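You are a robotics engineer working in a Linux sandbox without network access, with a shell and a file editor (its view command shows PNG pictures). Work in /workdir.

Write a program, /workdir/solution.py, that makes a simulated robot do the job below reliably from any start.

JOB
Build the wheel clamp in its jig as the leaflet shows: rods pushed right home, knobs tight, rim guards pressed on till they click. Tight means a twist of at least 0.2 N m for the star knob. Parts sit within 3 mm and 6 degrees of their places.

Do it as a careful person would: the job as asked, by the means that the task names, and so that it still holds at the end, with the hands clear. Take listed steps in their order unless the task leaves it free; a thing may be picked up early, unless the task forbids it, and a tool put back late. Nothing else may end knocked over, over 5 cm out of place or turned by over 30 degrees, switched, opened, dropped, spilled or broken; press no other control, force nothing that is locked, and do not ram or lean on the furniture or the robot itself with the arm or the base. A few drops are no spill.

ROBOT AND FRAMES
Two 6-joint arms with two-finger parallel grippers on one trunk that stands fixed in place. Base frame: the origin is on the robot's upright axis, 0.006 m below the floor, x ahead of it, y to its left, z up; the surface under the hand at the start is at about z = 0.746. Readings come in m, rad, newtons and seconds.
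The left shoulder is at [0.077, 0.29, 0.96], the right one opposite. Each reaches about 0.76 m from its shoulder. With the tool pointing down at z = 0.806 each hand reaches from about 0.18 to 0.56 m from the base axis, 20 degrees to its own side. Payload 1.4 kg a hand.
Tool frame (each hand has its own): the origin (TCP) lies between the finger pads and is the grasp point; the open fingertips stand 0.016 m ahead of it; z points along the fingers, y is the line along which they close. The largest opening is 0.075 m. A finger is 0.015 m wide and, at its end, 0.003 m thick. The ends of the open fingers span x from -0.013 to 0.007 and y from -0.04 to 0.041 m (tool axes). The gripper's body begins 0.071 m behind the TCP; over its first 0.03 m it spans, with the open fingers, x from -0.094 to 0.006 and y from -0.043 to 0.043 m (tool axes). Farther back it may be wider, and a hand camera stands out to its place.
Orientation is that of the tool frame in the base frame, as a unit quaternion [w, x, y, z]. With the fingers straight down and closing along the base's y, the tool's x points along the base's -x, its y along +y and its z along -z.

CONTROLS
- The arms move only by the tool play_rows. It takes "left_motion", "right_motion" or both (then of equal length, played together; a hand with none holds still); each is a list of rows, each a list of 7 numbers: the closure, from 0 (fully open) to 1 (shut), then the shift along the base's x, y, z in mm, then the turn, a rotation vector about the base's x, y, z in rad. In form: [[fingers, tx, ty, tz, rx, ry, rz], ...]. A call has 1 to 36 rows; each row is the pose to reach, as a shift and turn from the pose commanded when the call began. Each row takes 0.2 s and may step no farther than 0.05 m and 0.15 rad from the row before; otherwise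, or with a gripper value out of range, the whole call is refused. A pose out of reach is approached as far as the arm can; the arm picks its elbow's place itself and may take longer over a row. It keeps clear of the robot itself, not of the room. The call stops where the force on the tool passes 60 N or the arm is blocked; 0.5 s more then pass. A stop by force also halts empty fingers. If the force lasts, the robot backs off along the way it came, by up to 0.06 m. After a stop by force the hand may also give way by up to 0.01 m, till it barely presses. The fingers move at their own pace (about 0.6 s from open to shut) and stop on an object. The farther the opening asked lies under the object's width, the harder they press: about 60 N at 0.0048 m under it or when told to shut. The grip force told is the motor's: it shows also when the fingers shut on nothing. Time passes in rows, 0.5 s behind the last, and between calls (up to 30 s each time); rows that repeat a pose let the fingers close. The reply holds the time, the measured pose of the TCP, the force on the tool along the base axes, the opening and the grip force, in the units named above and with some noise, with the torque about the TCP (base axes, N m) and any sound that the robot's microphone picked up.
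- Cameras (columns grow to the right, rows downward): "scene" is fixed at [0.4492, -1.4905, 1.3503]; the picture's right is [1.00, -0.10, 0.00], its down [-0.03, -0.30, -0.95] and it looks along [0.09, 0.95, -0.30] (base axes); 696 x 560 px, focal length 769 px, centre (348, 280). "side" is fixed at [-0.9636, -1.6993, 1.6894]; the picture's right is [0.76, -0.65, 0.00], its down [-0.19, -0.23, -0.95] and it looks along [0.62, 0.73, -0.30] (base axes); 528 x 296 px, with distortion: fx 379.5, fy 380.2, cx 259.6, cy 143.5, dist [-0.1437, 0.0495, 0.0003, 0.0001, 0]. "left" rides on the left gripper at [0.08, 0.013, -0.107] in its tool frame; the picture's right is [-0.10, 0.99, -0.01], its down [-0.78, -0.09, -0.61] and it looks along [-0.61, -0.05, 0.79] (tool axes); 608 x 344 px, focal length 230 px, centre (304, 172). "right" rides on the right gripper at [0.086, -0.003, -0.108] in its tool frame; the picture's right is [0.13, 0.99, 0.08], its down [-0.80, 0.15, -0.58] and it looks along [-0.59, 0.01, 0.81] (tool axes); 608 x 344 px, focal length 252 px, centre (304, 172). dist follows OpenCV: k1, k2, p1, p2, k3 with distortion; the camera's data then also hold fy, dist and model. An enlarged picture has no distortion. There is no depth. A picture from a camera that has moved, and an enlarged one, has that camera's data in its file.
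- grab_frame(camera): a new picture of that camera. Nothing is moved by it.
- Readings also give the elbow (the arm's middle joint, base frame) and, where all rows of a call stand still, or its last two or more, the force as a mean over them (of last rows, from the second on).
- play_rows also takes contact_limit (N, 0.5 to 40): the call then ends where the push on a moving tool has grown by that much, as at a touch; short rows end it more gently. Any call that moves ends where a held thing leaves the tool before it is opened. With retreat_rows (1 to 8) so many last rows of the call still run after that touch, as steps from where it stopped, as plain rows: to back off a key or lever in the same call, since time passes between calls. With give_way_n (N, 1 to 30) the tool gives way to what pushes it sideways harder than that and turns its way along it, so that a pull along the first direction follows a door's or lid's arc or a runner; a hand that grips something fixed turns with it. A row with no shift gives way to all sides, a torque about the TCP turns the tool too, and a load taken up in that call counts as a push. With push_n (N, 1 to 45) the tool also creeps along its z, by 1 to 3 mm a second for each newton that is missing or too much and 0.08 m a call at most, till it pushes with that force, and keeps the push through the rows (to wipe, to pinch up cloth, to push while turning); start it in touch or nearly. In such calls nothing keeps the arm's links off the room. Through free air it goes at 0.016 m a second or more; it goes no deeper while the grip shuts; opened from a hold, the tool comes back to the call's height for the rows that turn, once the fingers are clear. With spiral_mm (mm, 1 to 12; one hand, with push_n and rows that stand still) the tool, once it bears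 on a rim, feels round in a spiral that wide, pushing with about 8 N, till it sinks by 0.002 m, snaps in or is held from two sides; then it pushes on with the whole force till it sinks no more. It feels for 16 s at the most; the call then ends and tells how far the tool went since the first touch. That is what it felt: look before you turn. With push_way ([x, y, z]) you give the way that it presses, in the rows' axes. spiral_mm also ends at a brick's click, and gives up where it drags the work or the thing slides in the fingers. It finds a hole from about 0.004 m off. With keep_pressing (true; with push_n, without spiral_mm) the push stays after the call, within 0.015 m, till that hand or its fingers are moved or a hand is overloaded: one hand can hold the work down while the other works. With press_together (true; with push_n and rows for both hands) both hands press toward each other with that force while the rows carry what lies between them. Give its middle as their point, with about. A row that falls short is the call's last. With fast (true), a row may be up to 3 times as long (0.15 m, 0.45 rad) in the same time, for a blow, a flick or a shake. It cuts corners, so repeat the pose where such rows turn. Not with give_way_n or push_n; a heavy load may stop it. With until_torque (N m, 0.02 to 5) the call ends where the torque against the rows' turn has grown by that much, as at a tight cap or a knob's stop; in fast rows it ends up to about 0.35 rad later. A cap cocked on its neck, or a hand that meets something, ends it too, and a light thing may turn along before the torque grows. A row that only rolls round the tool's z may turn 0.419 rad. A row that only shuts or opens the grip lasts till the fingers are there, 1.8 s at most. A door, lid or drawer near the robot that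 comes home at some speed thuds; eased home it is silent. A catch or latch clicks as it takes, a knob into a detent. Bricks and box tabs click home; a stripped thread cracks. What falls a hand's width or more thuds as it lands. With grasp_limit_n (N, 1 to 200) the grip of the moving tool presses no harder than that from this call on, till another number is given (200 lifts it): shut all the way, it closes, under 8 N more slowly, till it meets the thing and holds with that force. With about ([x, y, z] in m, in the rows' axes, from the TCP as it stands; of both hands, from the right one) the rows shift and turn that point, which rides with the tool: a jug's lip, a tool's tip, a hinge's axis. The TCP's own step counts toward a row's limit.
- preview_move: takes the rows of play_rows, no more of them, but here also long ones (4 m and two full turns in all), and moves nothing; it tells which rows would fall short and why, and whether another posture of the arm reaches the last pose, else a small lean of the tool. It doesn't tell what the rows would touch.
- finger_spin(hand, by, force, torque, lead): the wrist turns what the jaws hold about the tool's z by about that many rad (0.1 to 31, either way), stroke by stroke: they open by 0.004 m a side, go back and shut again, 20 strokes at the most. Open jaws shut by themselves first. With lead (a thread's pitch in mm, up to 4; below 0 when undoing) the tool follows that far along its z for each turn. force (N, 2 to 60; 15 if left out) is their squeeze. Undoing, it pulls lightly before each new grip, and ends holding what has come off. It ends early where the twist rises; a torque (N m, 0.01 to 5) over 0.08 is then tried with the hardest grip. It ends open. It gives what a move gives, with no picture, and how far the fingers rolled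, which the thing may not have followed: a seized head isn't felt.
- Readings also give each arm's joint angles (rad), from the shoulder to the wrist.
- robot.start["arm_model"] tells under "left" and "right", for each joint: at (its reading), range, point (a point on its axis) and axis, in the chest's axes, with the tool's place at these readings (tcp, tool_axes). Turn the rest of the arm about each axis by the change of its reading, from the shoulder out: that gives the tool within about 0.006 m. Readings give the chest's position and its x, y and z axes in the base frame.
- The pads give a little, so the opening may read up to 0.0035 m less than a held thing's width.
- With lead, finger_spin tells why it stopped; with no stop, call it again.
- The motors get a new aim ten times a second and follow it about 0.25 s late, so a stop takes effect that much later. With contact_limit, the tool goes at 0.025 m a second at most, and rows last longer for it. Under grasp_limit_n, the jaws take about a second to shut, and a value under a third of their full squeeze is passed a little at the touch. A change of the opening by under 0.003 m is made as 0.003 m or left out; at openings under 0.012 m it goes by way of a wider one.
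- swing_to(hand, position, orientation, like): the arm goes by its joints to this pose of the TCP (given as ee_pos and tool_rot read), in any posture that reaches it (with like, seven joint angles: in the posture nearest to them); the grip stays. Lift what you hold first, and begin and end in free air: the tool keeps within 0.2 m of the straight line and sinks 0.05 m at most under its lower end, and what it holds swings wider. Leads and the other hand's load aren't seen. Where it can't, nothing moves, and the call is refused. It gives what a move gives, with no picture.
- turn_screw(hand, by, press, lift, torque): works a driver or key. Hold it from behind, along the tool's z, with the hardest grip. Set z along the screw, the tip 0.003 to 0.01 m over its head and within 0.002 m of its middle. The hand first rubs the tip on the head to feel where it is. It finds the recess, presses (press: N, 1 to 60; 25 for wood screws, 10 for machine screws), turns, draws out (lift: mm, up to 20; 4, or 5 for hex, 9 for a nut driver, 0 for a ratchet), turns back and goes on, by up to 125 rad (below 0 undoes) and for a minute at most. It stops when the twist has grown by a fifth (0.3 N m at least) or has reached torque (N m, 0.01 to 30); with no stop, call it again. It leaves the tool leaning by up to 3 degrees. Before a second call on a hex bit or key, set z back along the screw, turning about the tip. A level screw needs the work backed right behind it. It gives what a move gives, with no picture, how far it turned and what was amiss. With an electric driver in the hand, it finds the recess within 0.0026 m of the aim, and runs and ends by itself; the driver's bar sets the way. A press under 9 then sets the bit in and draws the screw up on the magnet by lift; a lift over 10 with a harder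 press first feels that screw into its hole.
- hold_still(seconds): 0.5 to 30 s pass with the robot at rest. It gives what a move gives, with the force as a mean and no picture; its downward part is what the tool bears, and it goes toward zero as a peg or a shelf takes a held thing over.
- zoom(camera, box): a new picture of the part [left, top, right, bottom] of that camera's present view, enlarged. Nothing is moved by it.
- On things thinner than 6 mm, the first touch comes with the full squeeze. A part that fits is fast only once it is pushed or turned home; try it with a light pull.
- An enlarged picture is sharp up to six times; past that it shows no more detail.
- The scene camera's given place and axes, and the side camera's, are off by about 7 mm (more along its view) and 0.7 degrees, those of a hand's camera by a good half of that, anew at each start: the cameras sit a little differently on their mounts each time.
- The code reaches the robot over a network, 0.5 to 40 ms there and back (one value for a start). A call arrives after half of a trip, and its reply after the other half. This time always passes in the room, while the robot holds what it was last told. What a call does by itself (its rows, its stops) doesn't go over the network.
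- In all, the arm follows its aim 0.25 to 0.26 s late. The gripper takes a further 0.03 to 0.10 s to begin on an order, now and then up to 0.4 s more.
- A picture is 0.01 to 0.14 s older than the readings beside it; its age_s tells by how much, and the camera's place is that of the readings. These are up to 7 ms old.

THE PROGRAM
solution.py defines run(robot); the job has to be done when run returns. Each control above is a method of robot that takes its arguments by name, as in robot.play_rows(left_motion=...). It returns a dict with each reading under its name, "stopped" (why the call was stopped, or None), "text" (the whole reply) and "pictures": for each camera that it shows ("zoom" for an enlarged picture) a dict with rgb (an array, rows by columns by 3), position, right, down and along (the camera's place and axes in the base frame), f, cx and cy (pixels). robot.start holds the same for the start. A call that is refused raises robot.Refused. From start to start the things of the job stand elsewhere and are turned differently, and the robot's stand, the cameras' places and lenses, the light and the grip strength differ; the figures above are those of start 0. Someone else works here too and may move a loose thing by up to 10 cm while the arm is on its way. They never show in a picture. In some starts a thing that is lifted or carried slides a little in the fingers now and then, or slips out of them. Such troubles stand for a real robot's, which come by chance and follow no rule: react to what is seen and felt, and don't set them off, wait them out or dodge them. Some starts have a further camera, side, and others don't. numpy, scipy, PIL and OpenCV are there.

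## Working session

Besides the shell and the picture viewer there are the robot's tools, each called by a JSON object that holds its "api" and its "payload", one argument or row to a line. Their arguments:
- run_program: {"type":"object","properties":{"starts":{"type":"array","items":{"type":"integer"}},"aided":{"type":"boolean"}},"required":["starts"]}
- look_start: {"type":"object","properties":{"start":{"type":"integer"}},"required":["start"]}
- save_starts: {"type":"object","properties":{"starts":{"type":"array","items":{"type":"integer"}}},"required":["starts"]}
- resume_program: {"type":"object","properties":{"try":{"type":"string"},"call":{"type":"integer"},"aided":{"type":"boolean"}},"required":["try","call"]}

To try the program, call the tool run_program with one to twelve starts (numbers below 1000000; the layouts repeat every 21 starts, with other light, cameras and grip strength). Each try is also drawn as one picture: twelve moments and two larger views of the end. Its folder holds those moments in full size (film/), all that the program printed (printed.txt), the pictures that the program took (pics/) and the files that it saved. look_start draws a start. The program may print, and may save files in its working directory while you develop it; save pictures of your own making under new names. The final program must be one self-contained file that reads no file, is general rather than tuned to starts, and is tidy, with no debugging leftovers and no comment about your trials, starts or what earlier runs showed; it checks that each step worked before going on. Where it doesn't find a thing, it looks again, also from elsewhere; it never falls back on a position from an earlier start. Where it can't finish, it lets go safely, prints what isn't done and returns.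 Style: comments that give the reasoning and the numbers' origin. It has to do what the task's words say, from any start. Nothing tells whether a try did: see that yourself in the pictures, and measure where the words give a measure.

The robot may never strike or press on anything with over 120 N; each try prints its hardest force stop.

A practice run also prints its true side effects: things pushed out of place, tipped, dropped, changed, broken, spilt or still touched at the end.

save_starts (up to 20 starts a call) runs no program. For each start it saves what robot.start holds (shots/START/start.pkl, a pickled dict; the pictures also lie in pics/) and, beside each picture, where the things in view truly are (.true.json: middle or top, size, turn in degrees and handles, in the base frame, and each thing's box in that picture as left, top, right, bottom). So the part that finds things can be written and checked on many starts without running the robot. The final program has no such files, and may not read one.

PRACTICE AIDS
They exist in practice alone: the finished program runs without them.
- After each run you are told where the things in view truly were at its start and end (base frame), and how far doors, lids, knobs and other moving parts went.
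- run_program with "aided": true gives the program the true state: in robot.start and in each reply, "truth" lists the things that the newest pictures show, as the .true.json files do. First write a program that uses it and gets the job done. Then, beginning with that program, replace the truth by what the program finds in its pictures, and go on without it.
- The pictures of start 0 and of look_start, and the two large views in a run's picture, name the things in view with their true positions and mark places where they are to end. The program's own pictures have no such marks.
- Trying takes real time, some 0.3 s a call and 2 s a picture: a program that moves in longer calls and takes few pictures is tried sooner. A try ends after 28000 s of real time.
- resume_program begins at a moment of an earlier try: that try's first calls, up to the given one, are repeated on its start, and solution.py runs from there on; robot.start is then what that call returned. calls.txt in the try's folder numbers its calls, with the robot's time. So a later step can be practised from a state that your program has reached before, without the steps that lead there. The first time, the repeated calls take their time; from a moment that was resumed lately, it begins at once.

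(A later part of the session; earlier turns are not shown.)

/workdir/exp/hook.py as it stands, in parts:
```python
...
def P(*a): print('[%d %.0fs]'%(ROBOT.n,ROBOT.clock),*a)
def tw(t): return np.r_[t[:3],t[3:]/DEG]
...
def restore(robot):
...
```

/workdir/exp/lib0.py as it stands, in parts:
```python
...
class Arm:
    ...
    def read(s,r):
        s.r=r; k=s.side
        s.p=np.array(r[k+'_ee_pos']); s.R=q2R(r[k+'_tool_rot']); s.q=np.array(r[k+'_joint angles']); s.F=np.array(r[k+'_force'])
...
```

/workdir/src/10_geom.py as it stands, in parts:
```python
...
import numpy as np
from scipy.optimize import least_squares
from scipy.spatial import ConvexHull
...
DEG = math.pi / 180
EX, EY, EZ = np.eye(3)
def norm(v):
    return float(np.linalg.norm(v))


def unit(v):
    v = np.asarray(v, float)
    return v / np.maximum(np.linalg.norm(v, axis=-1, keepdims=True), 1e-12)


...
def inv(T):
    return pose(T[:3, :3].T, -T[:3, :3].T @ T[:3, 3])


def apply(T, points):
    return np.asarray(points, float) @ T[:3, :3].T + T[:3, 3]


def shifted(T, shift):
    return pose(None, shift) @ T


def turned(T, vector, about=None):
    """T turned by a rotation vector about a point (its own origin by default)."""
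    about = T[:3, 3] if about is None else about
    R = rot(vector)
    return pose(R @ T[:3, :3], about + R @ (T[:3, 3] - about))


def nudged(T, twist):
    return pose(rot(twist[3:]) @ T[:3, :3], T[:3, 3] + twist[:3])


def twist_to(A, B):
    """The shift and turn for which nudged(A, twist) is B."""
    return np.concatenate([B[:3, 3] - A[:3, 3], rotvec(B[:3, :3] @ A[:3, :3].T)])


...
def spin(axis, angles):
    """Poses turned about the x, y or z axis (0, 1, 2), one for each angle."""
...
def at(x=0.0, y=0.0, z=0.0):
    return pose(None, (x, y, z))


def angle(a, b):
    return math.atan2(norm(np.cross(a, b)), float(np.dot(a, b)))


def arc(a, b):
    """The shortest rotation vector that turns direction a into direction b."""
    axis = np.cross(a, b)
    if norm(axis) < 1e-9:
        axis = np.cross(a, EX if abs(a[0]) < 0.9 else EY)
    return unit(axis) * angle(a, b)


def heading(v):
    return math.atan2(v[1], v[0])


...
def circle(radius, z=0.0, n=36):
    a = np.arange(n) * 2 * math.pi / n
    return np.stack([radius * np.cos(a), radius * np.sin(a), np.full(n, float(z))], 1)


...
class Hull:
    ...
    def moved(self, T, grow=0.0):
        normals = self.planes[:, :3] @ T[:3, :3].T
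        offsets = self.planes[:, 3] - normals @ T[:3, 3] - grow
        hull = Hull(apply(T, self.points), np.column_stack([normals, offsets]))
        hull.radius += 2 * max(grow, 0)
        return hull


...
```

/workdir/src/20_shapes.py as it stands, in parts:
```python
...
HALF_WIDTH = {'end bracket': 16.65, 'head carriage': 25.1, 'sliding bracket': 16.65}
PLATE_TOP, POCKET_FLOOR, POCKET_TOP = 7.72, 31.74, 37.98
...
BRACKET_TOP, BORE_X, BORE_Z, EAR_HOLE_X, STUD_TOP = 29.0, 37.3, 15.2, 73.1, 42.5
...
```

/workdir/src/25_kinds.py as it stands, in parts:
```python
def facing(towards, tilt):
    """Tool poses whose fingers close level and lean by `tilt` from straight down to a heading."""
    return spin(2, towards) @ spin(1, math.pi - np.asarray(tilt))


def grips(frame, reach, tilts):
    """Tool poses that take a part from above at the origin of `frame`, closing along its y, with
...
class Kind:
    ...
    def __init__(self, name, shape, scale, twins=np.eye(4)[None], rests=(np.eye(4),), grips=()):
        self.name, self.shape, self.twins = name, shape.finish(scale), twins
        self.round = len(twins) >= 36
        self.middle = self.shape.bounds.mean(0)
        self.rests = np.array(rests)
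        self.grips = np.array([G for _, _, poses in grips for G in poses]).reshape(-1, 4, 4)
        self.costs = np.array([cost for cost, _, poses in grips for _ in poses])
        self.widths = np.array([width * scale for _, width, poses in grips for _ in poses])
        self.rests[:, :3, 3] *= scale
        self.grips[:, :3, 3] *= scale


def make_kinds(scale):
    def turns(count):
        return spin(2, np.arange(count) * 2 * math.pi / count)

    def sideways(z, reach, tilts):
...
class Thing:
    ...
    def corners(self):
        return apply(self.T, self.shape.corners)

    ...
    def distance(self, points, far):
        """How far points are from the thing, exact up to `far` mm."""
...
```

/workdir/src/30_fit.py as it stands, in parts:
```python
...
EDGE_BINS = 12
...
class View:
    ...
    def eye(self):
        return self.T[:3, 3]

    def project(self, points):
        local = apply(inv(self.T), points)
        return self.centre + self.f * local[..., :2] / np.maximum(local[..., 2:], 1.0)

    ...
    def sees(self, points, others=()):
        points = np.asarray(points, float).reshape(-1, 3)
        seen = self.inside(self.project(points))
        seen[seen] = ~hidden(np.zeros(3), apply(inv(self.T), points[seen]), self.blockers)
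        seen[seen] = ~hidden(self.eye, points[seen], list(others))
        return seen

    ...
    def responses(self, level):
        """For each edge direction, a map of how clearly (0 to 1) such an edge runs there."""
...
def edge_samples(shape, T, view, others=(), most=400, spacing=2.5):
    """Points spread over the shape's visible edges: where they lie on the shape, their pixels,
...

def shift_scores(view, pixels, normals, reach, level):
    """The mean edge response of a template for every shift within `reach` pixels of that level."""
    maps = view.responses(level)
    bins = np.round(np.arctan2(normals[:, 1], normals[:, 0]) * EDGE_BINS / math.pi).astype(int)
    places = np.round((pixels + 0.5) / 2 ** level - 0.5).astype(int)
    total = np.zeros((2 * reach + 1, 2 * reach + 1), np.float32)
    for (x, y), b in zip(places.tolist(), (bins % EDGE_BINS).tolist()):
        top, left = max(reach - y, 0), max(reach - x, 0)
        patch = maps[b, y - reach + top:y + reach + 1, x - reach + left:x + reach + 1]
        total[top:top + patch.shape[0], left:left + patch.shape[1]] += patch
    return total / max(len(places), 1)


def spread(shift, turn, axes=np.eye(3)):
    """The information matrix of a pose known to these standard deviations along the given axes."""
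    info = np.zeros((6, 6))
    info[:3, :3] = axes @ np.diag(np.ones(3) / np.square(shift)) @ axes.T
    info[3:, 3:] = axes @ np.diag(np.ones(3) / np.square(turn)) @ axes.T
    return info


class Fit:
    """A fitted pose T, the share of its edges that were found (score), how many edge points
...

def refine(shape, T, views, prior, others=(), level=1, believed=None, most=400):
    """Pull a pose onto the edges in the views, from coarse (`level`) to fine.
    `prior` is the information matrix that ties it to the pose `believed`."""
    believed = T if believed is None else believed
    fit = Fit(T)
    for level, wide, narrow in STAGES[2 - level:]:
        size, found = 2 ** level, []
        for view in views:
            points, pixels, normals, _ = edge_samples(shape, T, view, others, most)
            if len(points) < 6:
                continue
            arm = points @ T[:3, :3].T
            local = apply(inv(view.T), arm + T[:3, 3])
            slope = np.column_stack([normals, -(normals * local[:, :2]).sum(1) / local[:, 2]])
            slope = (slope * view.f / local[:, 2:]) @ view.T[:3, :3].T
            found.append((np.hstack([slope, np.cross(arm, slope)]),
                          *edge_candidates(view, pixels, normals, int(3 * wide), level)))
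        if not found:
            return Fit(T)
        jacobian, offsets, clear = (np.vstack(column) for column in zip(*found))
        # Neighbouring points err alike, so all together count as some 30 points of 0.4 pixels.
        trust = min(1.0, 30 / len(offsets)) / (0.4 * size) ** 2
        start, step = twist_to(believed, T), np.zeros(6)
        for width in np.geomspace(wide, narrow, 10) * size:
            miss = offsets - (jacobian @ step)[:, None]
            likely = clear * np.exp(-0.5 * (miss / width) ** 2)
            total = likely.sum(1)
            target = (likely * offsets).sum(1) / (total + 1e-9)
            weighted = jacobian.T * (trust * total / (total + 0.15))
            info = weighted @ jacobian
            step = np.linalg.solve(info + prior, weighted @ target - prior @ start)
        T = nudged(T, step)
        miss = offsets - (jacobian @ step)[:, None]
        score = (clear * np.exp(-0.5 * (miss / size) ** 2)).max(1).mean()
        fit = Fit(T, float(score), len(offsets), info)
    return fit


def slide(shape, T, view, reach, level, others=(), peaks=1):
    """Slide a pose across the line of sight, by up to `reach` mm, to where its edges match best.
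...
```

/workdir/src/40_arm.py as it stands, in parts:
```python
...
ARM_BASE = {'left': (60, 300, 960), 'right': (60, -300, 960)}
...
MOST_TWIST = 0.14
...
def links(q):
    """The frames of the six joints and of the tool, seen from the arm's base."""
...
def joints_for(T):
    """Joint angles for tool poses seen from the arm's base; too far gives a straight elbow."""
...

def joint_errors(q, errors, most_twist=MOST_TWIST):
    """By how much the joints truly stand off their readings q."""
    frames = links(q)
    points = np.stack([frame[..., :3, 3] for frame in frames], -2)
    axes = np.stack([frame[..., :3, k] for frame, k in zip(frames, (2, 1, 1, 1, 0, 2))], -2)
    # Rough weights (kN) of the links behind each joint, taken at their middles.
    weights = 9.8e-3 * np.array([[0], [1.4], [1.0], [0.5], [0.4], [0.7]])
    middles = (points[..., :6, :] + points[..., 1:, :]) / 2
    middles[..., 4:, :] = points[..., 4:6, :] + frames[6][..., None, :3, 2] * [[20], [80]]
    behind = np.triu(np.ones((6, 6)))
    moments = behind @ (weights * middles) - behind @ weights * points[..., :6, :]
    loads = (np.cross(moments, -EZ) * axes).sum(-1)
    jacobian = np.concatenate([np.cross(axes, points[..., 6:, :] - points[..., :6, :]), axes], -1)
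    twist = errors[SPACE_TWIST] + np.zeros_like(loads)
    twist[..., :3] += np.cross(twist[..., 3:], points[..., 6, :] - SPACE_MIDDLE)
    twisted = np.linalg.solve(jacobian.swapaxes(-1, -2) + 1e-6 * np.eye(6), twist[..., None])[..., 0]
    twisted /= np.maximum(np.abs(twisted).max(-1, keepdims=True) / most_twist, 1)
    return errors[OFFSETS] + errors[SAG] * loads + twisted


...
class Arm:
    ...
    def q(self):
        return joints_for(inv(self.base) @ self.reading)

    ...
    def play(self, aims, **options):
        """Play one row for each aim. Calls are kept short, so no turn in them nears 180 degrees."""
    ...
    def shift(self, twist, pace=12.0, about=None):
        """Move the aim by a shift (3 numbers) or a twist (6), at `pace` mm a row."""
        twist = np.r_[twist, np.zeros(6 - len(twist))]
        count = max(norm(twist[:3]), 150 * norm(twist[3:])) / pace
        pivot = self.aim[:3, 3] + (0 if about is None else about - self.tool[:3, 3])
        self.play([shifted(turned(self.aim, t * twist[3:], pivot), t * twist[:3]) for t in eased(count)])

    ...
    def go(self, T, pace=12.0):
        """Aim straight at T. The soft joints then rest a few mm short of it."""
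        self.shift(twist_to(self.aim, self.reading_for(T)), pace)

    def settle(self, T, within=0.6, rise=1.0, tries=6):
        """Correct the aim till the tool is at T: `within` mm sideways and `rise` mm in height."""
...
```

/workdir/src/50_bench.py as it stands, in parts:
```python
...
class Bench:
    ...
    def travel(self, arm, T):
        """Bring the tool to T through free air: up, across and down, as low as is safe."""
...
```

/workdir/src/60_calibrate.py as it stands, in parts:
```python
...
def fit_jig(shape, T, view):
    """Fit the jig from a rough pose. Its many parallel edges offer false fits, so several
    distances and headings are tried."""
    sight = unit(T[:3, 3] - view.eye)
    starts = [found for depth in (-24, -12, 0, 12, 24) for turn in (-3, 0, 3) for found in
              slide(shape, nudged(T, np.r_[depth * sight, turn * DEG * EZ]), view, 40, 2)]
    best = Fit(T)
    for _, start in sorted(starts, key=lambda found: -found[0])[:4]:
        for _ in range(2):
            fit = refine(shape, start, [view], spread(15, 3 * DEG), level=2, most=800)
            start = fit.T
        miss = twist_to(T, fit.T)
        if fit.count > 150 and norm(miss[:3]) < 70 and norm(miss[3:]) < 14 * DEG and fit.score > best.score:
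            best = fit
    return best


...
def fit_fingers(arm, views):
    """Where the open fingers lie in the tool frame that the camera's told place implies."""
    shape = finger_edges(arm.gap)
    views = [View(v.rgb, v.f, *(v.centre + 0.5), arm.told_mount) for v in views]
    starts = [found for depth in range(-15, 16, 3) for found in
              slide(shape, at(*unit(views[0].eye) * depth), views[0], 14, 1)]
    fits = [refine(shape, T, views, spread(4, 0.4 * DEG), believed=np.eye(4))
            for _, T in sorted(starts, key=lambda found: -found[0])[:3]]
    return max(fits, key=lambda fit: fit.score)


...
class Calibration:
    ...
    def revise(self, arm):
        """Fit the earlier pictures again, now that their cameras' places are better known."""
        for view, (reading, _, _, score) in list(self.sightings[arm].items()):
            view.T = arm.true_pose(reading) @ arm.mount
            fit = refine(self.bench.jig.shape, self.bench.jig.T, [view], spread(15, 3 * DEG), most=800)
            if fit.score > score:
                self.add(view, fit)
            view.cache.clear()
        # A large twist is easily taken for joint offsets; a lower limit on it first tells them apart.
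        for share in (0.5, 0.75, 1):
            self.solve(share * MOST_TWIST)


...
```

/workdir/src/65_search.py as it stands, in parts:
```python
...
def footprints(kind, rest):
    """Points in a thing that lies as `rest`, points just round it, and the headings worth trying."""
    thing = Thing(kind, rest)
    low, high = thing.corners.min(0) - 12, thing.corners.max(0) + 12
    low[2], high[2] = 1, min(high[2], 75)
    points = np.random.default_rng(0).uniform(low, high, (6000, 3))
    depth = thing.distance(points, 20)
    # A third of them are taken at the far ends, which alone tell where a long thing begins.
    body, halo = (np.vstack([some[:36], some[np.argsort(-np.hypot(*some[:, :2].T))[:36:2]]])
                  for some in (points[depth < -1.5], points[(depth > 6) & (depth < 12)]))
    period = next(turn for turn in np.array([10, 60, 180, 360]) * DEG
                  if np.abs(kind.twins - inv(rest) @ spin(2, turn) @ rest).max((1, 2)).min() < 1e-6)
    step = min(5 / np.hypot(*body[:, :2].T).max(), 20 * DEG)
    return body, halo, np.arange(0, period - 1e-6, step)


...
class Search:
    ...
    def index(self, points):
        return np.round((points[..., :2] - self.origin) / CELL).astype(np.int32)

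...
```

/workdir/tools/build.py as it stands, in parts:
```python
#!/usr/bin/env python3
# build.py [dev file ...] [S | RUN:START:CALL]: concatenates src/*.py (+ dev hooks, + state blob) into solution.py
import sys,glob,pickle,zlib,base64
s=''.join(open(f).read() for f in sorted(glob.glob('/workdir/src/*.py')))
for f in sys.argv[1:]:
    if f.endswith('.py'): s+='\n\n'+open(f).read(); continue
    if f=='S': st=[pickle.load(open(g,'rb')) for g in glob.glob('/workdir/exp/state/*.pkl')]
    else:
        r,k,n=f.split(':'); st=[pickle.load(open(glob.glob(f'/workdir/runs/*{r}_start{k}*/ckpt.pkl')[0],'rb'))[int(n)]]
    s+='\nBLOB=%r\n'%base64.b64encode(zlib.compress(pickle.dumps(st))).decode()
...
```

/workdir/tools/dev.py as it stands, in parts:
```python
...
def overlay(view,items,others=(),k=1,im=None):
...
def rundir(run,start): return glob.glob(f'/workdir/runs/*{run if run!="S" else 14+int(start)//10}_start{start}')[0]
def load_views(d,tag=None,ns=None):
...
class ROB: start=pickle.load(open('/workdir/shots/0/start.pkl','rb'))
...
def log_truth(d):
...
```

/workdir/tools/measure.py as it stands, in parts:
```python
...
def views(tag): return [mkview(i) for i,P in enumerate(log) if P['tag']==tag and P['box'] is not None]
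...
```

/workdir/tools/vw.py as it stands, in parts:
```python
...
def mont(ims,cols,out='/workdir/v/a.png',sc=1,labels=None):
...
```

View /workdir/v/a.png

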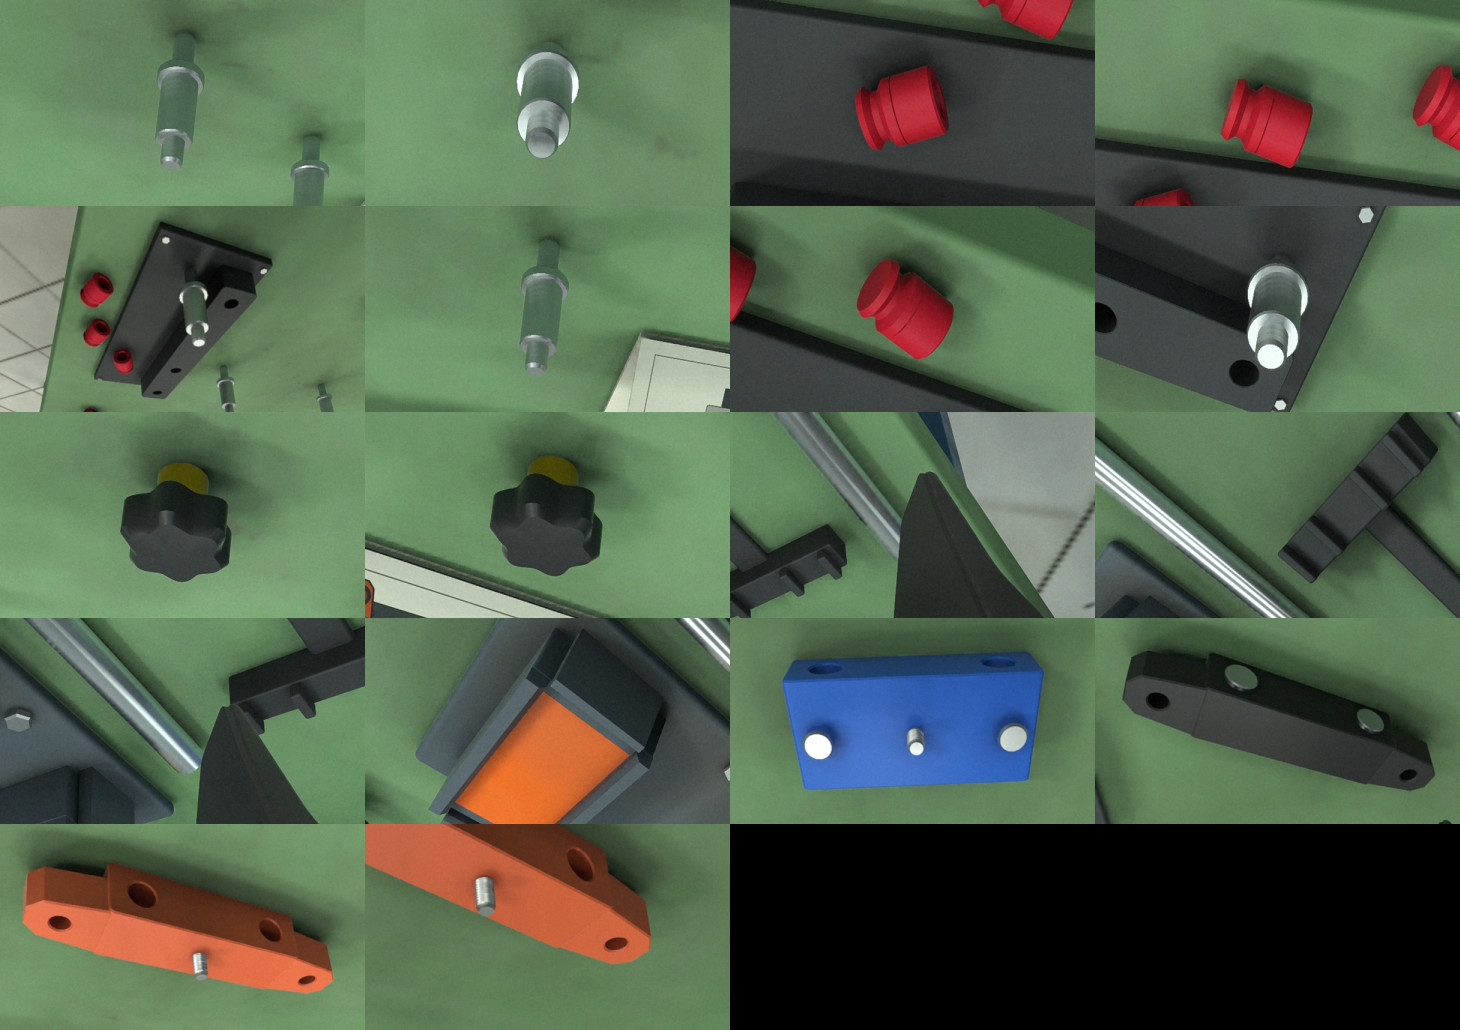

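```bash
cd /workdir && python3 - <<'E'
p='src/30_fit.py'; s=open(p).read()
s=s.replace('''def refine(shape, T, views, prior, others=(), level=1, believed=None, most=400):
    """Pull a pose onto the edges in the views, from coarse (`level`) to fine.
    `prior` is the information matrix that ties it to the pose `believed`."""
    believed = T if believed is None else believed
    fit = Fit(T)
''','''def refine(shape, T, views, prior, others=(), level=1, believed=None, most=400, give=0.004):
    """Pull a pose onto the edges in the views, from coarse (`level`) to fine. `prior` is the
    information matrix that ties it to the pose `believed`. The shape's size may be off by the
    share `give`; that limits what its size in a picture tells of its distance."""
    believed = T if believed is None else believed
    prior = block_diag(prior, 1 / give ** 2)
    fit = Fit(T)
''')
s=s.replace("np.hstack([slope, np.cross(arm, slope)]),","np.column_stack([slope, np.cross(arm, slope), (slope * arm).sum(1)]),")
s=s.replace("start, step = twist_to(believed, T), np.zeros(6)","start, step = np.r_[twist_to(believed, T), 0], np.zeros(7)")
s=s.replace("T = nudged(T, step)\n","T = nudged(T, step[:6])\n")
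s=s.replace("len(offsets), info)\n","len(offsets), info[:6, :6])\n")
s=s.replace('''def shift_scores(view, pixels, normals, reach, level):
    """The mean edge response of a template for every shift within `reach` pixels of that level."""
    maps = view.responses(level)
    bins = np.round(np.arctan2(normals[:, 1], normals[:, 0]) * EDGE_BINS / math.pi).astype(int)
''','''def edge_bins(normals):
    return np.round(np.arctan2(normals[:, 1], normals[:, 0]) * EDGE_BINS / math.pi).astype(int) % EDGE_BINS


def shift_scores(view, pixels, normals, reach, level):
    """The mean edge response of a template for every shift within `reach` pixels of that level."""
    maps = view.responses(level)
''').replace("(bins % EDGE_BINS).tolist()","edge_bins(normals).tolist()")
s+='''

def slide_along(shape, T, views, reach, others=()):
    """Slide a rod along its axis to where its ends show, and its long sides stop."""
    half, shifts = shape.bounds[1, 2], np.arange(-reach, reach, 0.5)
    scores = -1e-3 * np.abs(shifts)
    for view in views:
        points, _, normals, _ = edge_samples(shape, T, view, others)
        inward = half - np.abs(points[:, 2])
        rim, side = inward < 4, (inward >= 4) & (inward < 16)
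        for chosen, outward, weight in ((rim, 0, 1.0), (side, 0, 0.5), (side, 18, -0.5)):
            if chosen.sum() > 5:
                moves = shifts[:, None] + outward * np.sign(points[chosen, 2])
                pixels = view.project(apply(T, points[chosen] + moves[..., None] * EZ))
                x, y = np.moveaxis(np.clip((pixels + 0.5) // 2, 0, view.size // 2 - 1).astype(int), 2, 0)
                scores += weight * view.responses(1)[edge_bins(normals[chosen]), y, x].mean(1)
    return T @ at(z=shifts[scores.argmax()])
'''
open(p,'w').write(s)
p='src/10_geom.py'; s=open(p).read()
s=s.replace("from scipy.optimize","from scipy.linalg import block_diag\nfrom scipy.optimize")
open(p,'w').write(s)
p='src/60_calibrate.py'; s=open(p).read()
s=s.replace("level=2, most=800)","level=2, most=800, give=1e-6)").replace("spread(15, 3 * DEG), most=800)","spread(15, 3 * DEG), most=800,\n                         give=1e-6)").replace("believed=np.eye(4))","believed=np.eye(4), give=1e-6)")
open(p,'w').write(s)
E
cat > src/68_locate.py <<'E'


def grounded(bench, kind, T, eye):
    """A fitted pose, set level and moved along the line of sight onto the mat, a plate or the
    rack, if it is that near to lying there."""
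    up = T[2, :3]
    ups = kind.twins[:, :3, :3] @ kind.rests[:, None, 2, :3, None]
    k, twin = np.unravel_index(np.argmax(ups[..., 0] @ up), ups.shape[:2])
    wanted = ups[k, twin, :, 0]
    if kind.round:
        wanted = np.r_[unit(up[:2]) * norm(wanted[:2]), wanted[2]]
    if angle(up, wanted) > 5 * DEG:
        return T
    middle = apply(T, kind.middle)
    levels = bench.table + np.array([0, PLATE_TOP - 0.2, 12.7]) * bench.scale
    rises = levels + apply(kind.rests[k], kind.middle)[2] - middle[2]
    rise, sight = rises[np.abs(rises).argmin()], unit(eye - middle)
    if abs(rise) > 4:
        return T
    sideways = sight[:2] / sight[2] if sight[2] > 0.6 else (0, 0)
    return shifted(turned(T, arc(T[:3, :3] @ wanted, EZ), middle), rise * np.r_[sideways, 1])


def caps_shine(bench, T, view):
    """How much brighter than its black top the end bracket is where its steel caps would be."""
    def brightness(points):
        points = apply(T, np.array(points) * bench.scale)
        hulls = [hull.moved(T) for hull in bench.kinds['end bracket'].shape.hulls]
        x, y = np.round(view.project(points[view.sees(points, hulls)])).astype(int).T
        return np.log(view.rgb[y, x].mean(1) + 8)

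    half = HALF_WIDTH['end bracket']
    caps = brightness([(side * BORE_X + x, half + y, BORE_Z + z) for side in (-1, 1)
                       for x, z, y in np.vstack([circle(3, 2.7), circle(6, 2.7), circle(8.4, 1.4)])])
    top = brightness([(x, y, BRACKET_TOP) for x in range(-60, 61, 10) for y in (-8, 8)])
    return np.sum(np.clip(caps - np.median(top) - 0.1, -0.4, 0.4)) / 100 if len(top) else 0.0


def locate(bench, thing, views, reach, fresh=False):
    """Fit a thing that lies within `reach` mm of where it is believed to be. With `fresh`, it
    may also lie on another face or the other way round."""
    kind, middle, view = thing.kind, thing.middle, views[0]
    others = bench.hulls(thing, middle)
    poses = [thing.T]
    if fresh and np.ptp(kind.shape.bounds, axis=0).max() < 50:
        floor = thing.corners[:, 2].min()
        for rest in kind.rests:
            rest = at(*-apply(rest, kind.middle)[:2]) @ rest
            poses += list(at(*middle[:2], floor) @ spin(2, np.arange(0, kind.period(rest), 12 * DEG)) @ rest)
    starts = sorted((found for T in poses for found in slide(kind.shape, T, view, reach, 2, others, 2)),
                    key=lambda found: -found[0])
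    prior = spread((10, 10, 5 if fresh else 1.5), np.array([1, 1, 15]) * DEG)
    fits = [Fit(thing.T)]
    for _, T in starts[:5]:
        sight = apply(T, kind.middle) - view.eye
        if not fresh or len(poses) == 1:
            T = shifted(T, sight * (middle[2] - view.eye[2] - sight[2]) / min(sight[2], -norm(sight) / 2))
        first = refine(kind.shape, T, views, prior, others, 2)
        if kind.name == 'guide rod':
            first.T = T = slide_along(kind.shape, first.T, views, 2 * reach, others)
        fits.append(refine(kind.shape, first.T, views, prior, others, 2, T))
    fit = max(fits, key=lambda fit: fit.score)
    if fresh and kind.name == 'end bracket':
        ways = [fit, refine(kind.shape, fit.T @ spin(2, math.pi), views, prior, others)]
        fit = max(ways, key=lambda way: way.score + caps_shine(bench, way.T, view))
        fit.dbg = [(round(w.score, 2), round(caps_shine(bench, w.T, view), 2)) for w in ways]
    fit.raw = fit.T
    fit.T = grounded(bench, kind, fit.T, view.eye)
    return fit
E
python3 - <<'E'
p='/workdir/src/65_search.py'; s=open(p).read()
s=s.replace('''    period = next(turn for turn in np.array([10, 60, 180, 360]) * DEG
                  if np.abs(kind.twins - inv(rest) @ spin(2, turn) @ rest).max((1, 2)).min() < 1e-6)
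''','').replace("np.arange(0, period - 1e-6, step)","np.arange(0, kind.period(rest), step)")
open(p,'w').write(s)
p='/workdir/src/25_kinds.py'; s=open(p).read()
s=s.replace('''        self.grips[:, :3, 3] *= scale
''','''        self.grips[:, :3, 3] *= scale

    def period(self, rest):
        """Just short of the turn about the upright after which it looks the same, lying so."""
        return next(turn - 1e-6 for turn in np.array([10, 60, 180, 360]) * DEG
                    if np.abs(self.twins - inv(rest) @ spin(2, turn) @ rest).max((1, 2)).min() < 1e-6)
''')
open(p,'w').write(s)
E
cat >> tools/dev.py <<'E'
def bench_of(c):
    b=Bench(ROB); b.table,b.scale,b.border,b.unseen=c['table'],c['scale'],c['border'],c['unseen']; b.kinds=make_kinds(b.scale)
    for n,T,seat in c['things']: b.things.append(Thing(b.kinds[n],T)); b.things[-1].seat=seat
    b.jig=b.things[0]
    for a,d in zip(b.arms,c['arms']):
        a.__dict__.update(d); a.reading=a.aim
        if a.load is not None: a.load=b.things[a.load]
    return b
def state(s): return bench_of(pickle.load(open(f'/workdir/exp/state/{s}.pkl','rb')))
E
cat > /tmp/d3.py <<'E'
import sys; sys.path.insert(0,'/workdir/tools')
from dev import *
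for s in (1,6,10):
    d=rundir('016',s); V=load_views(d,'insp'); b=state(s); TR=log_truth(d); t0=time.time(); out=[]
    for i,t in enumerate(b.things):
        vs=[v for v in V if v.log['thing']==i]
        if vs and t.name!='guide rod':
            f=locate(b,t,vs,15,True); m=apply(f.T,t.kind.middle); tr=min([x for x in TR if x['name']==t.name] or [dict(centre=[0,0,0],tilt=0)],key=lambda x:norm(m-1000*np.array(x['centre'])))
            out.append('%s %.2f z%.1f/%.0f %s tilt %.0f/%d %s'%(t.name[-5:],f.score,apply(f.raw,t.shape.corners)[:,2].min()-b.table,apply(f.T,t.shape.corners)[:,2].min()-b.table,(m-1000*np.array(tr['centre'])).round().astype(int),angle(f.T[:3,2],EZ)/DEG,tr['tilt'],np.array(getattr(f,'dbg',[])).ravel()))
    print(s,'%.1fs'%(time.time()-t0),'; '.join(out))
E
python3 /tmp/d3.py
```

```text
1 0.8s older 0.75 z1.2/1 [ 374 -167  747] tilt 0/0 []; acket 0.64 z1.3/0 [ 8 -3 -5] tilt 0/0 []; riage 0.57 z1.4/0 [ 7 -1 -5] tilt 0/0 []; acket 0.46 z0.1/0 [ 5 -2 -6] tilt 0/0 [0.46 0.39 0.48 0.  ]; guard 0.72 z0.5/0 [ 0 -2 -5] tilt 90/90 []; guard 0.55 z4.0/0 [-3 -2 -5] tilt 90/90 []; guard 0.75 z9.8/8 [-1 -2 -5] tilt 0/0 []; guard 0.80 z7.7/8 [366 676   3] tilt 90/90 [];  claw 0.51 z1.4/0 [-1 -5 -6] tilt 0/0 [];  claw 0.55 z1.3/0 [ 0 -3 -6] tilt 0/0 [];  claw 0.50 z2.2/0 [ 3 -5 -6] tilt 0/0 [];  claw 0.56 z0.6/0 [-2 -4 -6] tilt 0/0 [];  knob 0.73 z-0.4/0 [-1 -6 -5] tilt 0/0 [];  knob 0.63 z-1.5/0 [ 3 -5 -5] tilt 0/0 []
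6 0.8s older 0.67 z2.2/1 [ 455 -265  755] tilt 0/0 []; acket 0.59 z-0.5/0 [ 1 -1  0] tilt 0/0 []; riage 0.60 z1.7/0 [-1  0  0] tilt 0/0 []; acket 0.51 z-0.5/-0 [ 3  0 -1] tilt 0/0 [ 0.53 -0.04  0.51  0.  ]; guard 0.57 z9.9/8 [-2 -1  0] tilt 90/90 []; guard 0.64 z1.3/0 [-2 -1  0] tilt 90/90 []; guard 0.59 z-0.2/0 [-2 -1  0] tilt 90/90 []; guard 0.37 z-5.8/-6 [399 715  -6] tilt 90/90 [];  claw 0.47 z0.9/0 [-2 -2 -1] tilt 0/0 [];  claw 0.47 z-0.2/0 [-2 -1 -1] tilt 0/0 [];  claw 0.47 z0.1/0 [-1 -2 -1] tilt 0/0 [];  claw 0.50 z9.5/8 [-1 -1  0] tilt 0/0 [];  knob 0.61 z-1.0/0 [ 1 -4  0] tilt 0/0 [];  knob 0.59 z-2.1/0 [1 0 0] tilt 0/0 []
10 0.9s older 0.71 z0.3/1 [ 254 -332  754] tilt 0/0 []; acket 0.56 z-4.4/0 [ 1 -1  0] tilt 0/0 []; riage 0.58 z1.4/-0 [2 3 0] tilt 0/0 []; acket 0.61 z-0.3/0 [ 6  2 -1] tilt 0/0 [ 0.6  -0.52  0.61  0.  ]; guard 0.71 z0.3/0 [-4  1  0] tilt 90/90 []; guard 0.68 z9.7/8 [-4  0  0] tilt 0/0 []; guard 0.53 z1.2/0 [-7  2  0] tilt 90/90 []; guard 0.64 z0.9/0 [-7  0  0] tilt 180/180 [];  claw 0.54 z2.0/0 [-7 -2 -1] tilt 0/0 [];  claw 0.51 z1.3/0 [-7 -2 -1] tilt 0/0 [];  claw 0.50 z0.7/-0 [-4  0 -1] tilt 0/0 [];  claw 0.57 z0.2/0 [-6 -2 -1] tilt 0/0 [];  knob 0.72 z-0.3/0 [-6 -1  0] tilt 0/0 [];  knob 0.76 z-0.6/0 [-6 -1  0] tilt 0/0 []
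```

```bash
cd /workdir && cat > /tmp/d4.py <<'E'
import sys; sys.path.insert(0,'/workdir/tools')
from dev import *
ims=[]
for s in (1,6,10):
    d=rundir('016',s); V=load_views(d,'insp'); b=state(s)
    for i,t in enumerate(b.things):
        vs=[v for v in V if v.log['thing']==i]
        if t.name=='end bracket':
            f=locate(b,t,vs,15,True); print(heading(f.T[:3,0])/DEG-90, caps_shine(b,f.T,vs[0]),caps_shine(b,f.T@spin(2,math.pi),vs[0])); ims.append(overlay(vs[0],[(t.shape,f.T)]))
mont(ims,3)
E
rm v/a.png; python3 /tmp/d4.py
```

```text
-263.5285800269097 0.40013989341447803 0.0
-195.51872150149057 0.0 -0.04822612794974372
-192.28588528812077 0.0 -0.5365436725638326
```

View /workdir/v/a.png

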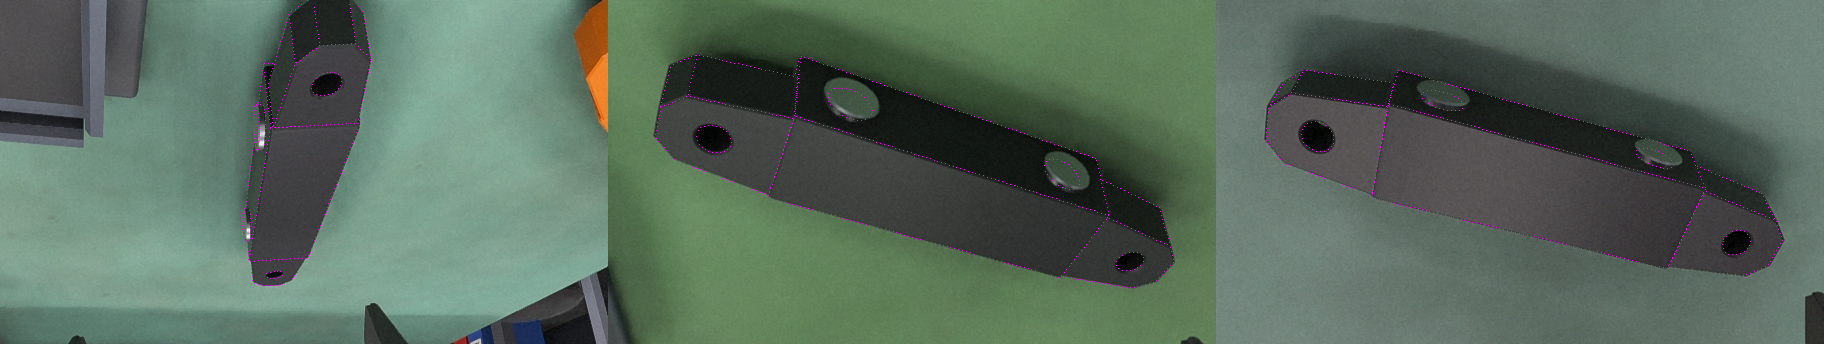

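```bash
cd /workdir && python3 - <<'E'
p='src/68_locate.py'; s=open(p).read()
a=s.index('def caps_shine'); b=s.index('def locate')
s=s[:a]+'''def right_way_round(bench, T, view):
    """The end bracket's outline is the same both ways round. On one long side it has steel caps,
    which are far brighter than the black face, and on the other bores, which are darker."""
    def brightness(points):
        points = [(side * x, HALF_WIDTH['end bracket'], BORE_Z + z) for x, z, _ in points for side in (-1, 1)]
        pixels = view.project(apply(T, np.array(points) * bench.scale))
        x, y = np.clip(np.round(pixels), 0, view.size - 1).astype(int).T
        return view.rgb[y, x].mean() + 8

    if (view.eye - T[:3, 3]) @ T[:3, 1] < 0:
        T = T @ spin(2, math.pi)
    capped = brightness(circle(3) + BORE_X * EX) > 1.25 * brightness(circle(3) + 12 * EX)
    print(brightness(circle(3) + BORE_X * EX) / brightness(circle(3) + 12 * EX))
    return T if capped else T @ spin(2, math.pi)


'''+s[b:]
a=s.index("        ways = [fit"); b=s.index("    fit.raw")
s=s[:a]+"        fit.T = right_way_round(bench, fit.T, view)\n"+s[b:]
open(p,'w').write(s)
E
sed -i 's/, caps_shine.*vs\[0\]));/);/' /tmp/d4.py; python3 /tmp/d4.py; sed -i '/print(brightness/d' src/68_locate.py
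```

```text
1.8880004997189077
-263.5285800269097
2.863933641729143
-15.590968828653502
2.0422734888516563
-12.266344225872288
```

```bash
cd /workdir && python3 - <<'E'
p='src/40_arm.py'; s=open(p).read()
s=s.replace('''def joint_errors(q, errors, most_twist=MOST_TWIST):
    """By how much the joints truly stand off their readings q."""
    frames = links(q)
    points = np.stack([frame[..., :3, 3] for frame in frames], -2)
    axes = np.stack([frame[..., :3, k] for frame, k in zip(frames, (2, 1, 1, 1, 0, 2))], -2)
''','''def joint_twists(frames):
    """The tool's twist for a unit turn of each joint, one joint to a row."""
    points = np.stack([frame[..., :3, 3] for frame in frames], -2)
    axes = np.stack([frame[..., :3, k] for frame, k in zip(frames, (2, 1, 1, 1, 0, 2))], -2)
    return np.concatenate([np.cross(axes, points[..., 6:, :] - points[..., :6, :]), axes], -1)


def joint_errors(q, errors, most_twist=MOST_TWIST):
    """By how much the joints truly stand off their readings q."""
    frames = links(q)
    points, jacobian = np.stack([frame[..., :3, 3] for frame in frames], -2), joint_twists(frames)
''').replace("(np.cross(moments, -EZ) * axes).sum(-1)","(np.cross(moments, -EZ) * jacobian[..., 3:]).sum(-1)")
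s=s.replace("    jacobian = np.concatenate([np.cross(axes, points[..., 6:, :] - points[..., :6, :]), axes], -1)\n","")
open(p,'w').write(s)
E
cat > /tmp/k.py <<'E'
import sys; sys.path.insert(0,'/workdir/tools')
from dev import *
for d in sys.argv[1:]:
    D=[];Tq=[]
    for L in pickle.load(open(d+'/play.pkl','rb')):
        B=inv(at(*ARM_BASE[L['side']])); q=joints_for(B@L['reading']); D.append(joints_for(B@L['aim'])-q)
        Tq.append(joint_twists(links(q))@np.r_[L['force']/1000,L['torque']])
    D=np.array(D);Tq=np.array(Tq)
    print(len(D),'K',-(D*Tq).sum(0)/(D*D).sum(0),'corr',np.array([np.corrcoef(D[:,j],Tq[:,j])[0,1] for j in range(6)]),'dq rms deg',D.std(0)/DEG,'tau',Tq.std(0))
E
python3 /tmp/k.py runs/016_start{1,6,10}
```

```text
19 K [  9.18 -75.9   66.65  -6.56  -0.24   3.18] corr [-0.08  0.51 -0.3   0.08  0.02 -0.31] dq rms deg [0.1  0.18 0.26 0.32 0.3  0.27] tau [0.28 0.5  1.   0.84 0.12 0.06]
20 K [ 32.45  13.09 -29.98  31.07  -3.99   1.59] corr [-0.14 -0.08  0.24 -0.21  0.18 -0.11] dq rms deg [0.08 0.25 0.43 0.32 0.24 0.3 ] tau [0.3  0.46 1.02 0.91 0.1  0.05]
20 K [ 18.32 -10.33   0.05  29.91   3.99   5.79] corr [-0.17  0.22 -0.05 -0.18 -0.17 -0.58] dq rms deg [0.17 0.18 0.27 0.29 0.2  0.23] tau [0.2  0.3  0.89 0.68 0.08 0.03]
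```

```bash
cd /workdir && cat > exp/e9.py <<'E'
@dev_run
def run(robot):
    b=restore(robot); b.unseen=0; a=b.arms[0]; a.opening=0; R=[]
    for x,y,h,t in ((510,-440,0,0),(620,-450,-15,40),(510,-470,-80,30),(500,-420,50,15)):
        W=at(x,y,b.table+17)@facing(h*DEG,t*DEG)
        b.travel(a,shifted(W,20*EZ)); a.go(W); a.settle(W)
        n0=len(PLAY)
        for d in [(0,0,-5)]*4+[(0,4,0),(0,-8,0),(0,4,0)]+[(0,0,5)]*4:
            a.shift(np.array(d,float)); a.play([a.aim]*2); R.append(PLAY[-1])
            P(tw(twist_to(a.aim,a.reading)),tw(twist_to(W,a.tool)),a.force,a.torque)
        a.shift(20*EZ)
    PLAY[:]=R
E
python3 tools/build.py exp/hook.py exp/e9.py S
```

```text
1602 lines
```

{"api": "run_program", "payload": {
  "starts": [0],
  "aided": true
}}

```text
start 0: the program ran to its end; ended at 112 s after 114 calls; force stops 0; side effects: none; picture: runs/017_start0/film.png
truly, at the start (base frame, m): end bracket middle [0.624, 0.329, 0.761], turned 100.0 degrees; head carriage middle [0.361, 0.375, 0.767], turned -129.0 degrees; sliding bracket middle [0.468, 0.47, 0.767], turned 1.0 degrees; guide rod middle [0.321, 0.015, 0.752], turned -178.0 degrees; guide rod middle [0.424, 0.062, 0.752], turned -175.0 degrees; clamp claw middle [0.492, -0.306, 0.776], turned -147.0 degrees; clamp claw middle [0.569, -0.329, 0.776], turned 156.0 degrees; clamp claw middle [0.707, -0.271, 0.776], turned 81.0 degrees; clamp claw middle [0.638, -0.112, 0.776], turned 62.0 degrees; star knob middle [0.568, -0.154, 0.76], turned -154.0 degrees; star knob middle [0.721, -0.175, 0.76], turned -150.0 degrees; rim guard middle [0.479, -0.156, 0.755], turned 150.0 degrees; rim guard middle [0.325, -0.253, 0.755], turned -50.0 degrees; rim guard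 middle [0.422, -0.455, 0.755], turned 158.0 degrees; rim guard middle [0.407, -0.4, 0.762], turned 31.0 degrees
truly, at the end (base frame, m): end bracket middle [0.624, 0.329, 0.761], turned 100.0 degrees; head carriage middle [0.361, 0.375, 0.767], turned -129.0 degrees; sliding bracket middle [0.468, 0.47, 0.767], turned 1.0 degrees; guide rod middle [0.321, 0.015, 0.752], turned -178.0 degrees; guide rod middle [0.424, 0.062, 0.752], turned -175.0 degrees; clamp claw middle [0.492, -0.306, 0.776], turned -147.0 degrees; clamp claw middle [0.569, -0.329, 0.776], turned 156.0 degrees; clamp claw middle [0.707, -0.271, 0.776], turned 81.0 degrees; clamp claw middle [0.638, -0.112, 0.776], turned 62.0 degrees; star knob middle [0.568, -0.154, 0.76], turned -154.0 degrees; star knob middle [0.721, -0.175, 0.76], turned -150.0 degrees; rim guard middle [0.479, -0.156, 0.755], turned 150.0 degrees; rim guard middle [0.325, -0.253, 0.755], turned -50.0 degrees; rim guard middle [0.422, -0.455, 0.755], turned 158.0 degrees; rim guard middle [0.407, -0.4, 0.762], turned 31.0 degrees
```

```bash
cd /workdir && tools/pr 017 0 | head -24; python3 /tmp/k.py runs/017_start0
```

```text
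[5 7s] [-0.15  1.19  6.19  0.23  0.11 -0.61] [-0.12  0.3  -0.16  0.17  0.32 -0.29] [-1.4  1.1  7.8] [ 0.02  0.03 -0.05]
[7 9s] [-0.45  1.29 10.39  0.22  0.22 -0.61] [-0.41  0.4  -0.95  0.17  0.44 -0.29] [ 5.1 -1.2 16.1] [ 0.09  0.06 -0.07]
[9 11s] [-0.75  1.29 14.09  0.22  0.22 -0.61] [-0.72  0.4  -2.25  0.17  0.43 -0.29] [-0.9  1.  20.4] [ 0.09 -0.02 -0.04]
[11 12s] [-1.35  1.49 18.19  0.33  0.46 -0.62] [-1.31  0.61 -3.13  0.27  0.67 -0.3 ] [ 1.   0.5 23.5] [ 0.13  0.   -0.05]
[13 14s] [-2.05 -0.91 17.39 -0.48  0.53 -0.27] [-2.09  2.21 -4.05 -0.53  0.76  0.05] [ 2.4 -1.1 24. ] [ 0.11  0.06 -0.08]
[15 16s] [-1.55  4.19 18.19  0.33  0.34 -0.5 ] [-1.52 -0.69 -3.13  0.28  0.55 -0.18] [ 1.9  2.5 24.7] [ 0.08  0.01 -0.07]
[17 17s] [-2.45  1.59 17.59  0.09  0.56 -0.39] [-2.45  0.72 -3.77  0.04  0.77 -0.07] [ 4.1  0.5 24.6] [ 0.13  0.02 -0.09]
[19 19s] [-0.85  0.99 14.29  0.    0.1  -0.38] [-0.86  0.11 -2.09 -0.06  0.31 -0.06] [ 4.5 -0.9 19.4] [ 0.13  0.07 -0.04]
[21 21s] [-0.25  1.69 10.29  0.    0.1  -0.38] [-0.25  0.8  -1.09 -0.06  0.31 -0.06] [ 0.6 -0.5 13.2] [ 0.08  0.03 -0.06]
[23 22s] [-0.15  1.19  6.59  0.    0.1  -0.38] [-0.15  0.3   0.2  -0.06  0.31 -0.06] [-5.4  1.4  6.2] [ 0.03  0.01 -0.06]
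[25 24s] [ 0.45  0.89  2.39 -0.1  -0.13 -0.26] [ 0.43 -0.    0.98 -0.16  0.08  0.06] [ 4.3 -0.3  4.7] [ 0.02  0.06 -0.04]
[36 37s] [-3.57  0.31  6.18  0.45  0.83  0.17] [-1.04 -0.14 -1.55  0.15  0.16  0.09] [-8.5  2.4 14. ] [0.08 0.07 0.05]
[38 38s] [-3.87  0.21  9.98  0.5   0.93  0.05] [-1.33 -0.24 -2.74  0.2   0.27 -0.03] [-14.3   2.9  21.4] [0.06 0.06 0.02]
[40 40s] [-3.87  0.61 13.08  0.49  1.19  0.15] [-1.33  0.15 -4.64  0.19  0.52  0.07] [-22.5   6.1  31.1] [0.14 0.07 0.07]
[42 42s] [-5.47  1.71 12.48  0.44  1.82  0.09] [ -2.92   1.24 -10.22   0.15   1.14   0.01] [-21.7   6.1  33. ] [0.18 0.12 0.06]
[44 43s] [-5.17 -1.39 13.58 -0.13  1.57 -0.11] [-2.6   2.12 -9.21 -0.43  0.91 -0.18] [-19.4   4.4  33.7] [0.15 0.12 0.08]
[46 45s] [-6.37  2.81 12.08  0.55  2.12 -0.15] [ -3.79  -1.63 -10.6    0.26   1.44  -0.23] [-23.6   6.9  34.3] [ 0.12  0.1  -0.02]
[48 47s] [-5.47  1.41 12.88  0.45  1.92  0.08] [-2.91  0.95 -9.82  0.16  1.25  0.  ] [-19.4   5.2  32.9] [0.21 0.21 0.09]
[50 48s] [-3.87  0.91 13.18  0.2   1.21 -0.07] [-1.31  0.44 -4.59 -0.1   0.55 -0.15] [-18.1   5.   30.9] [0.16 0.23 0.06]
[52 50s] [-3.57  0.91  9.48  0.25  1.07  0.07] [-1.02  0.44 -3.28 -0.05  0.4  -0.01] [-14.2   4.5  25.1] [0.14 0.18 0.04]
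[54 52s] [-3.37  1.11  5.68  0.25  1.07  0.07] [-0.82  0.64 -2.09 -0.05  0.4  -0.01] [-10.9   2.4  17.9] [0.13 0.15 0.07]
[56 53s] [-3.07  0.41  2.38  0.19  1.07 -0.08] [-0.5  -0.06 -0.41 -0.12  0.41 -0.15] [-7.4  2.8 12.9] [0.05 0.13 0.01]
[64 64s] [ 0.82 -0.12  8.77 -0.25  0.09  0.25] [-0.24 -0.42 -0.15 -0.43  0.16  0.06] [-4.   3.2 17.1] [ 0.1  -0.02 -0.08]
[66 66s] [ 0.52  0.08 12.37 -0.71  0.32  0.35] [-0.55 -0.24 -1.61 -0.89  0.38  0.17] [-4.5  4.5 22.6] [ 0.12 -0.02 -0.05]
44 K [286.15 376.67 358.65  11.98  19.16   7.78] corr [-0.85 -0.95 -0.43 -0.53 -0.52 -0.83] dq rms deg [0.17 0.54 0.31 1.11 0.52 0.56] tau [0.97 3.33 1.51 0.5  0.19 0.09]
```

```bash
cd /workdir && cat >> /tmp/k.py <<'E'
    D=D.reshape(4,11,6);Tq=Tq.reshape(4,11,6)
    for k in range(4):
        d=D[k]-D[k].mean(0); t=Tq[k]-Tq[k].mean(0)
        print('K',(-(d*t).sum(0)/(d*d).sum(0)).round(),'corr',(d*t).sum(0)/np.sqrt((d*d).sum(0)*(t*t).sum(0)),'mean dq',D[k].mean(0)/DEG,'mean tau',Tq[k].mean(0))
    for k in (0,2): print(np.hstack([D[k]/DEG,Tq[k]])[:8])
E
python3 /tmp/k.py runs/017_start0
```

```text
44 K [286.15 376.67 358.65  11.98  19.16   7.78] corr [-0.85 -0.95 -0.43 -0.53 -0.52 -0.83] dq rms deg [0.17 0.54 0.31 1.11 0.52 0.56] tau [0.97 3.33 1.51 0.5  0.19 0.09]
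K [179. 344.  77.  13.  27.  14.] corr [-0.58 -0.92 -0.25 -0.29 -0.66 -0.55] mean dq [-0.08  1.11  0.61 -1.99  0.01 -0.54] mean tau [ 0.27 -7.77 -3.77  0.43  0.17  0.04]
K [ 92. 336. 102.  17.   8.  13.] corr [-0.52 -0.94 -0.39 -0.71 -0.3  -0.73] mean dq [ 0.03  1.56  0.31 -3.25  0.03  0.05] mean tau [  0.04 -10.95  -2.74   0.63   0.15  -0.03]
K [275. 336. 179.   6.   5.   1.] corr [-0.73 -0.98 -0.55 -0.36 -0.18 -0.1 ] mean dq [-0.33  1.57  0.33 -1.89 -0.93  0.76] mean tau [  1.93 -10.04  -4.19   0.38   0.4   -0.13]
K [ 70. 325. 159.  22.  46.  16.] corr [-0.28 -0.96 -0.7  -0.78 -0.71 -0.74] mean dq [-0.02  1.55  0.61 -2.8  -0.83 -0.45] mean tau [-0.12 -9.89 -4.4   0.58  0.21  0.07]
[[ -0.01   0.36   0.72  -1.26   0.19  -0.62   0.24  -3.16  -1.08   0.75   0.03   0.09]
 [ -0.03   0.69   1.01  -1.99   0.16  -0.64   0.12  -8.21  -4.75  -0.5    0.23  -0.03]
 [ -0.02   1.17   0.92  -2.38   0.16  -0.63   0.28  -8.95  -3.82   1.13   0.2    0.06]
 [ -0.01   1.41   1.35  -3.31   0.2   -0.62   0.32 -10.7   -4.98   0.84   0.23   0.04]
 [ -0.02   1.61   0.72  -2.74  -0.6   -0.29  -0.23 -11.2   -5.55   0.48   0.52  -0.02]
 [ -0.29   1.93   0.32  -2.69   0.23  -0.79   1.32 -11.31  -5.34   0.8   -0.06   0.14]
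 [ -0.09   1.72   0.56  -2.86  -0.05  -0.48   0.72 -11.75  -6.06   0.2    0.14   0.06]
 [ -0.06   1.51   0.3   -1.92  -0.02  -0.44   0.2   -9.55  -5.23  -0.2    0.25  -0.05]]
[[ -0.1    0.92   0.48  -1.3   -0.22   0.24   0.67  -6.85  -2.58   0.51   0.46  -0.09]
 [ -0.29   1.34   0.52  -1.83  -0.73   0.29   1.19  -9.17  -3.63   0.52   0.55  -0.14]
 [ -0.26   1.97   0.26  -2.23  -0.83   0.33   2.68 -12.46  -5.48   0.26   0.35  -0.08]
 [ -0.26   1.98   0.47  -2.93  -0.84   0.53   1.82 -12.35  -4.92   0.67   0.69  -0.17]
 [ -0.3    1.77   0.78  -2.81  -1.87   0.9    2.17 -12.51  -5.41   0.3    0.65  -0.17]
 [ -0.64   2.05   0.33  -3.06  -0.97   0.64   3.64 -13.1   -4.98   0.9    0.16  -0.15]
 [ -0.32   2.07   0.37  -2.68  -0.93   1.24   2.03 -12.48  -5.42   0.28   0.61  -0.16]
 [ -0.36   1.94   0.38  -2.1   -1.03   1.1    2.63 -11.98  -5.16   0.34   0.37  -0.12]]
```

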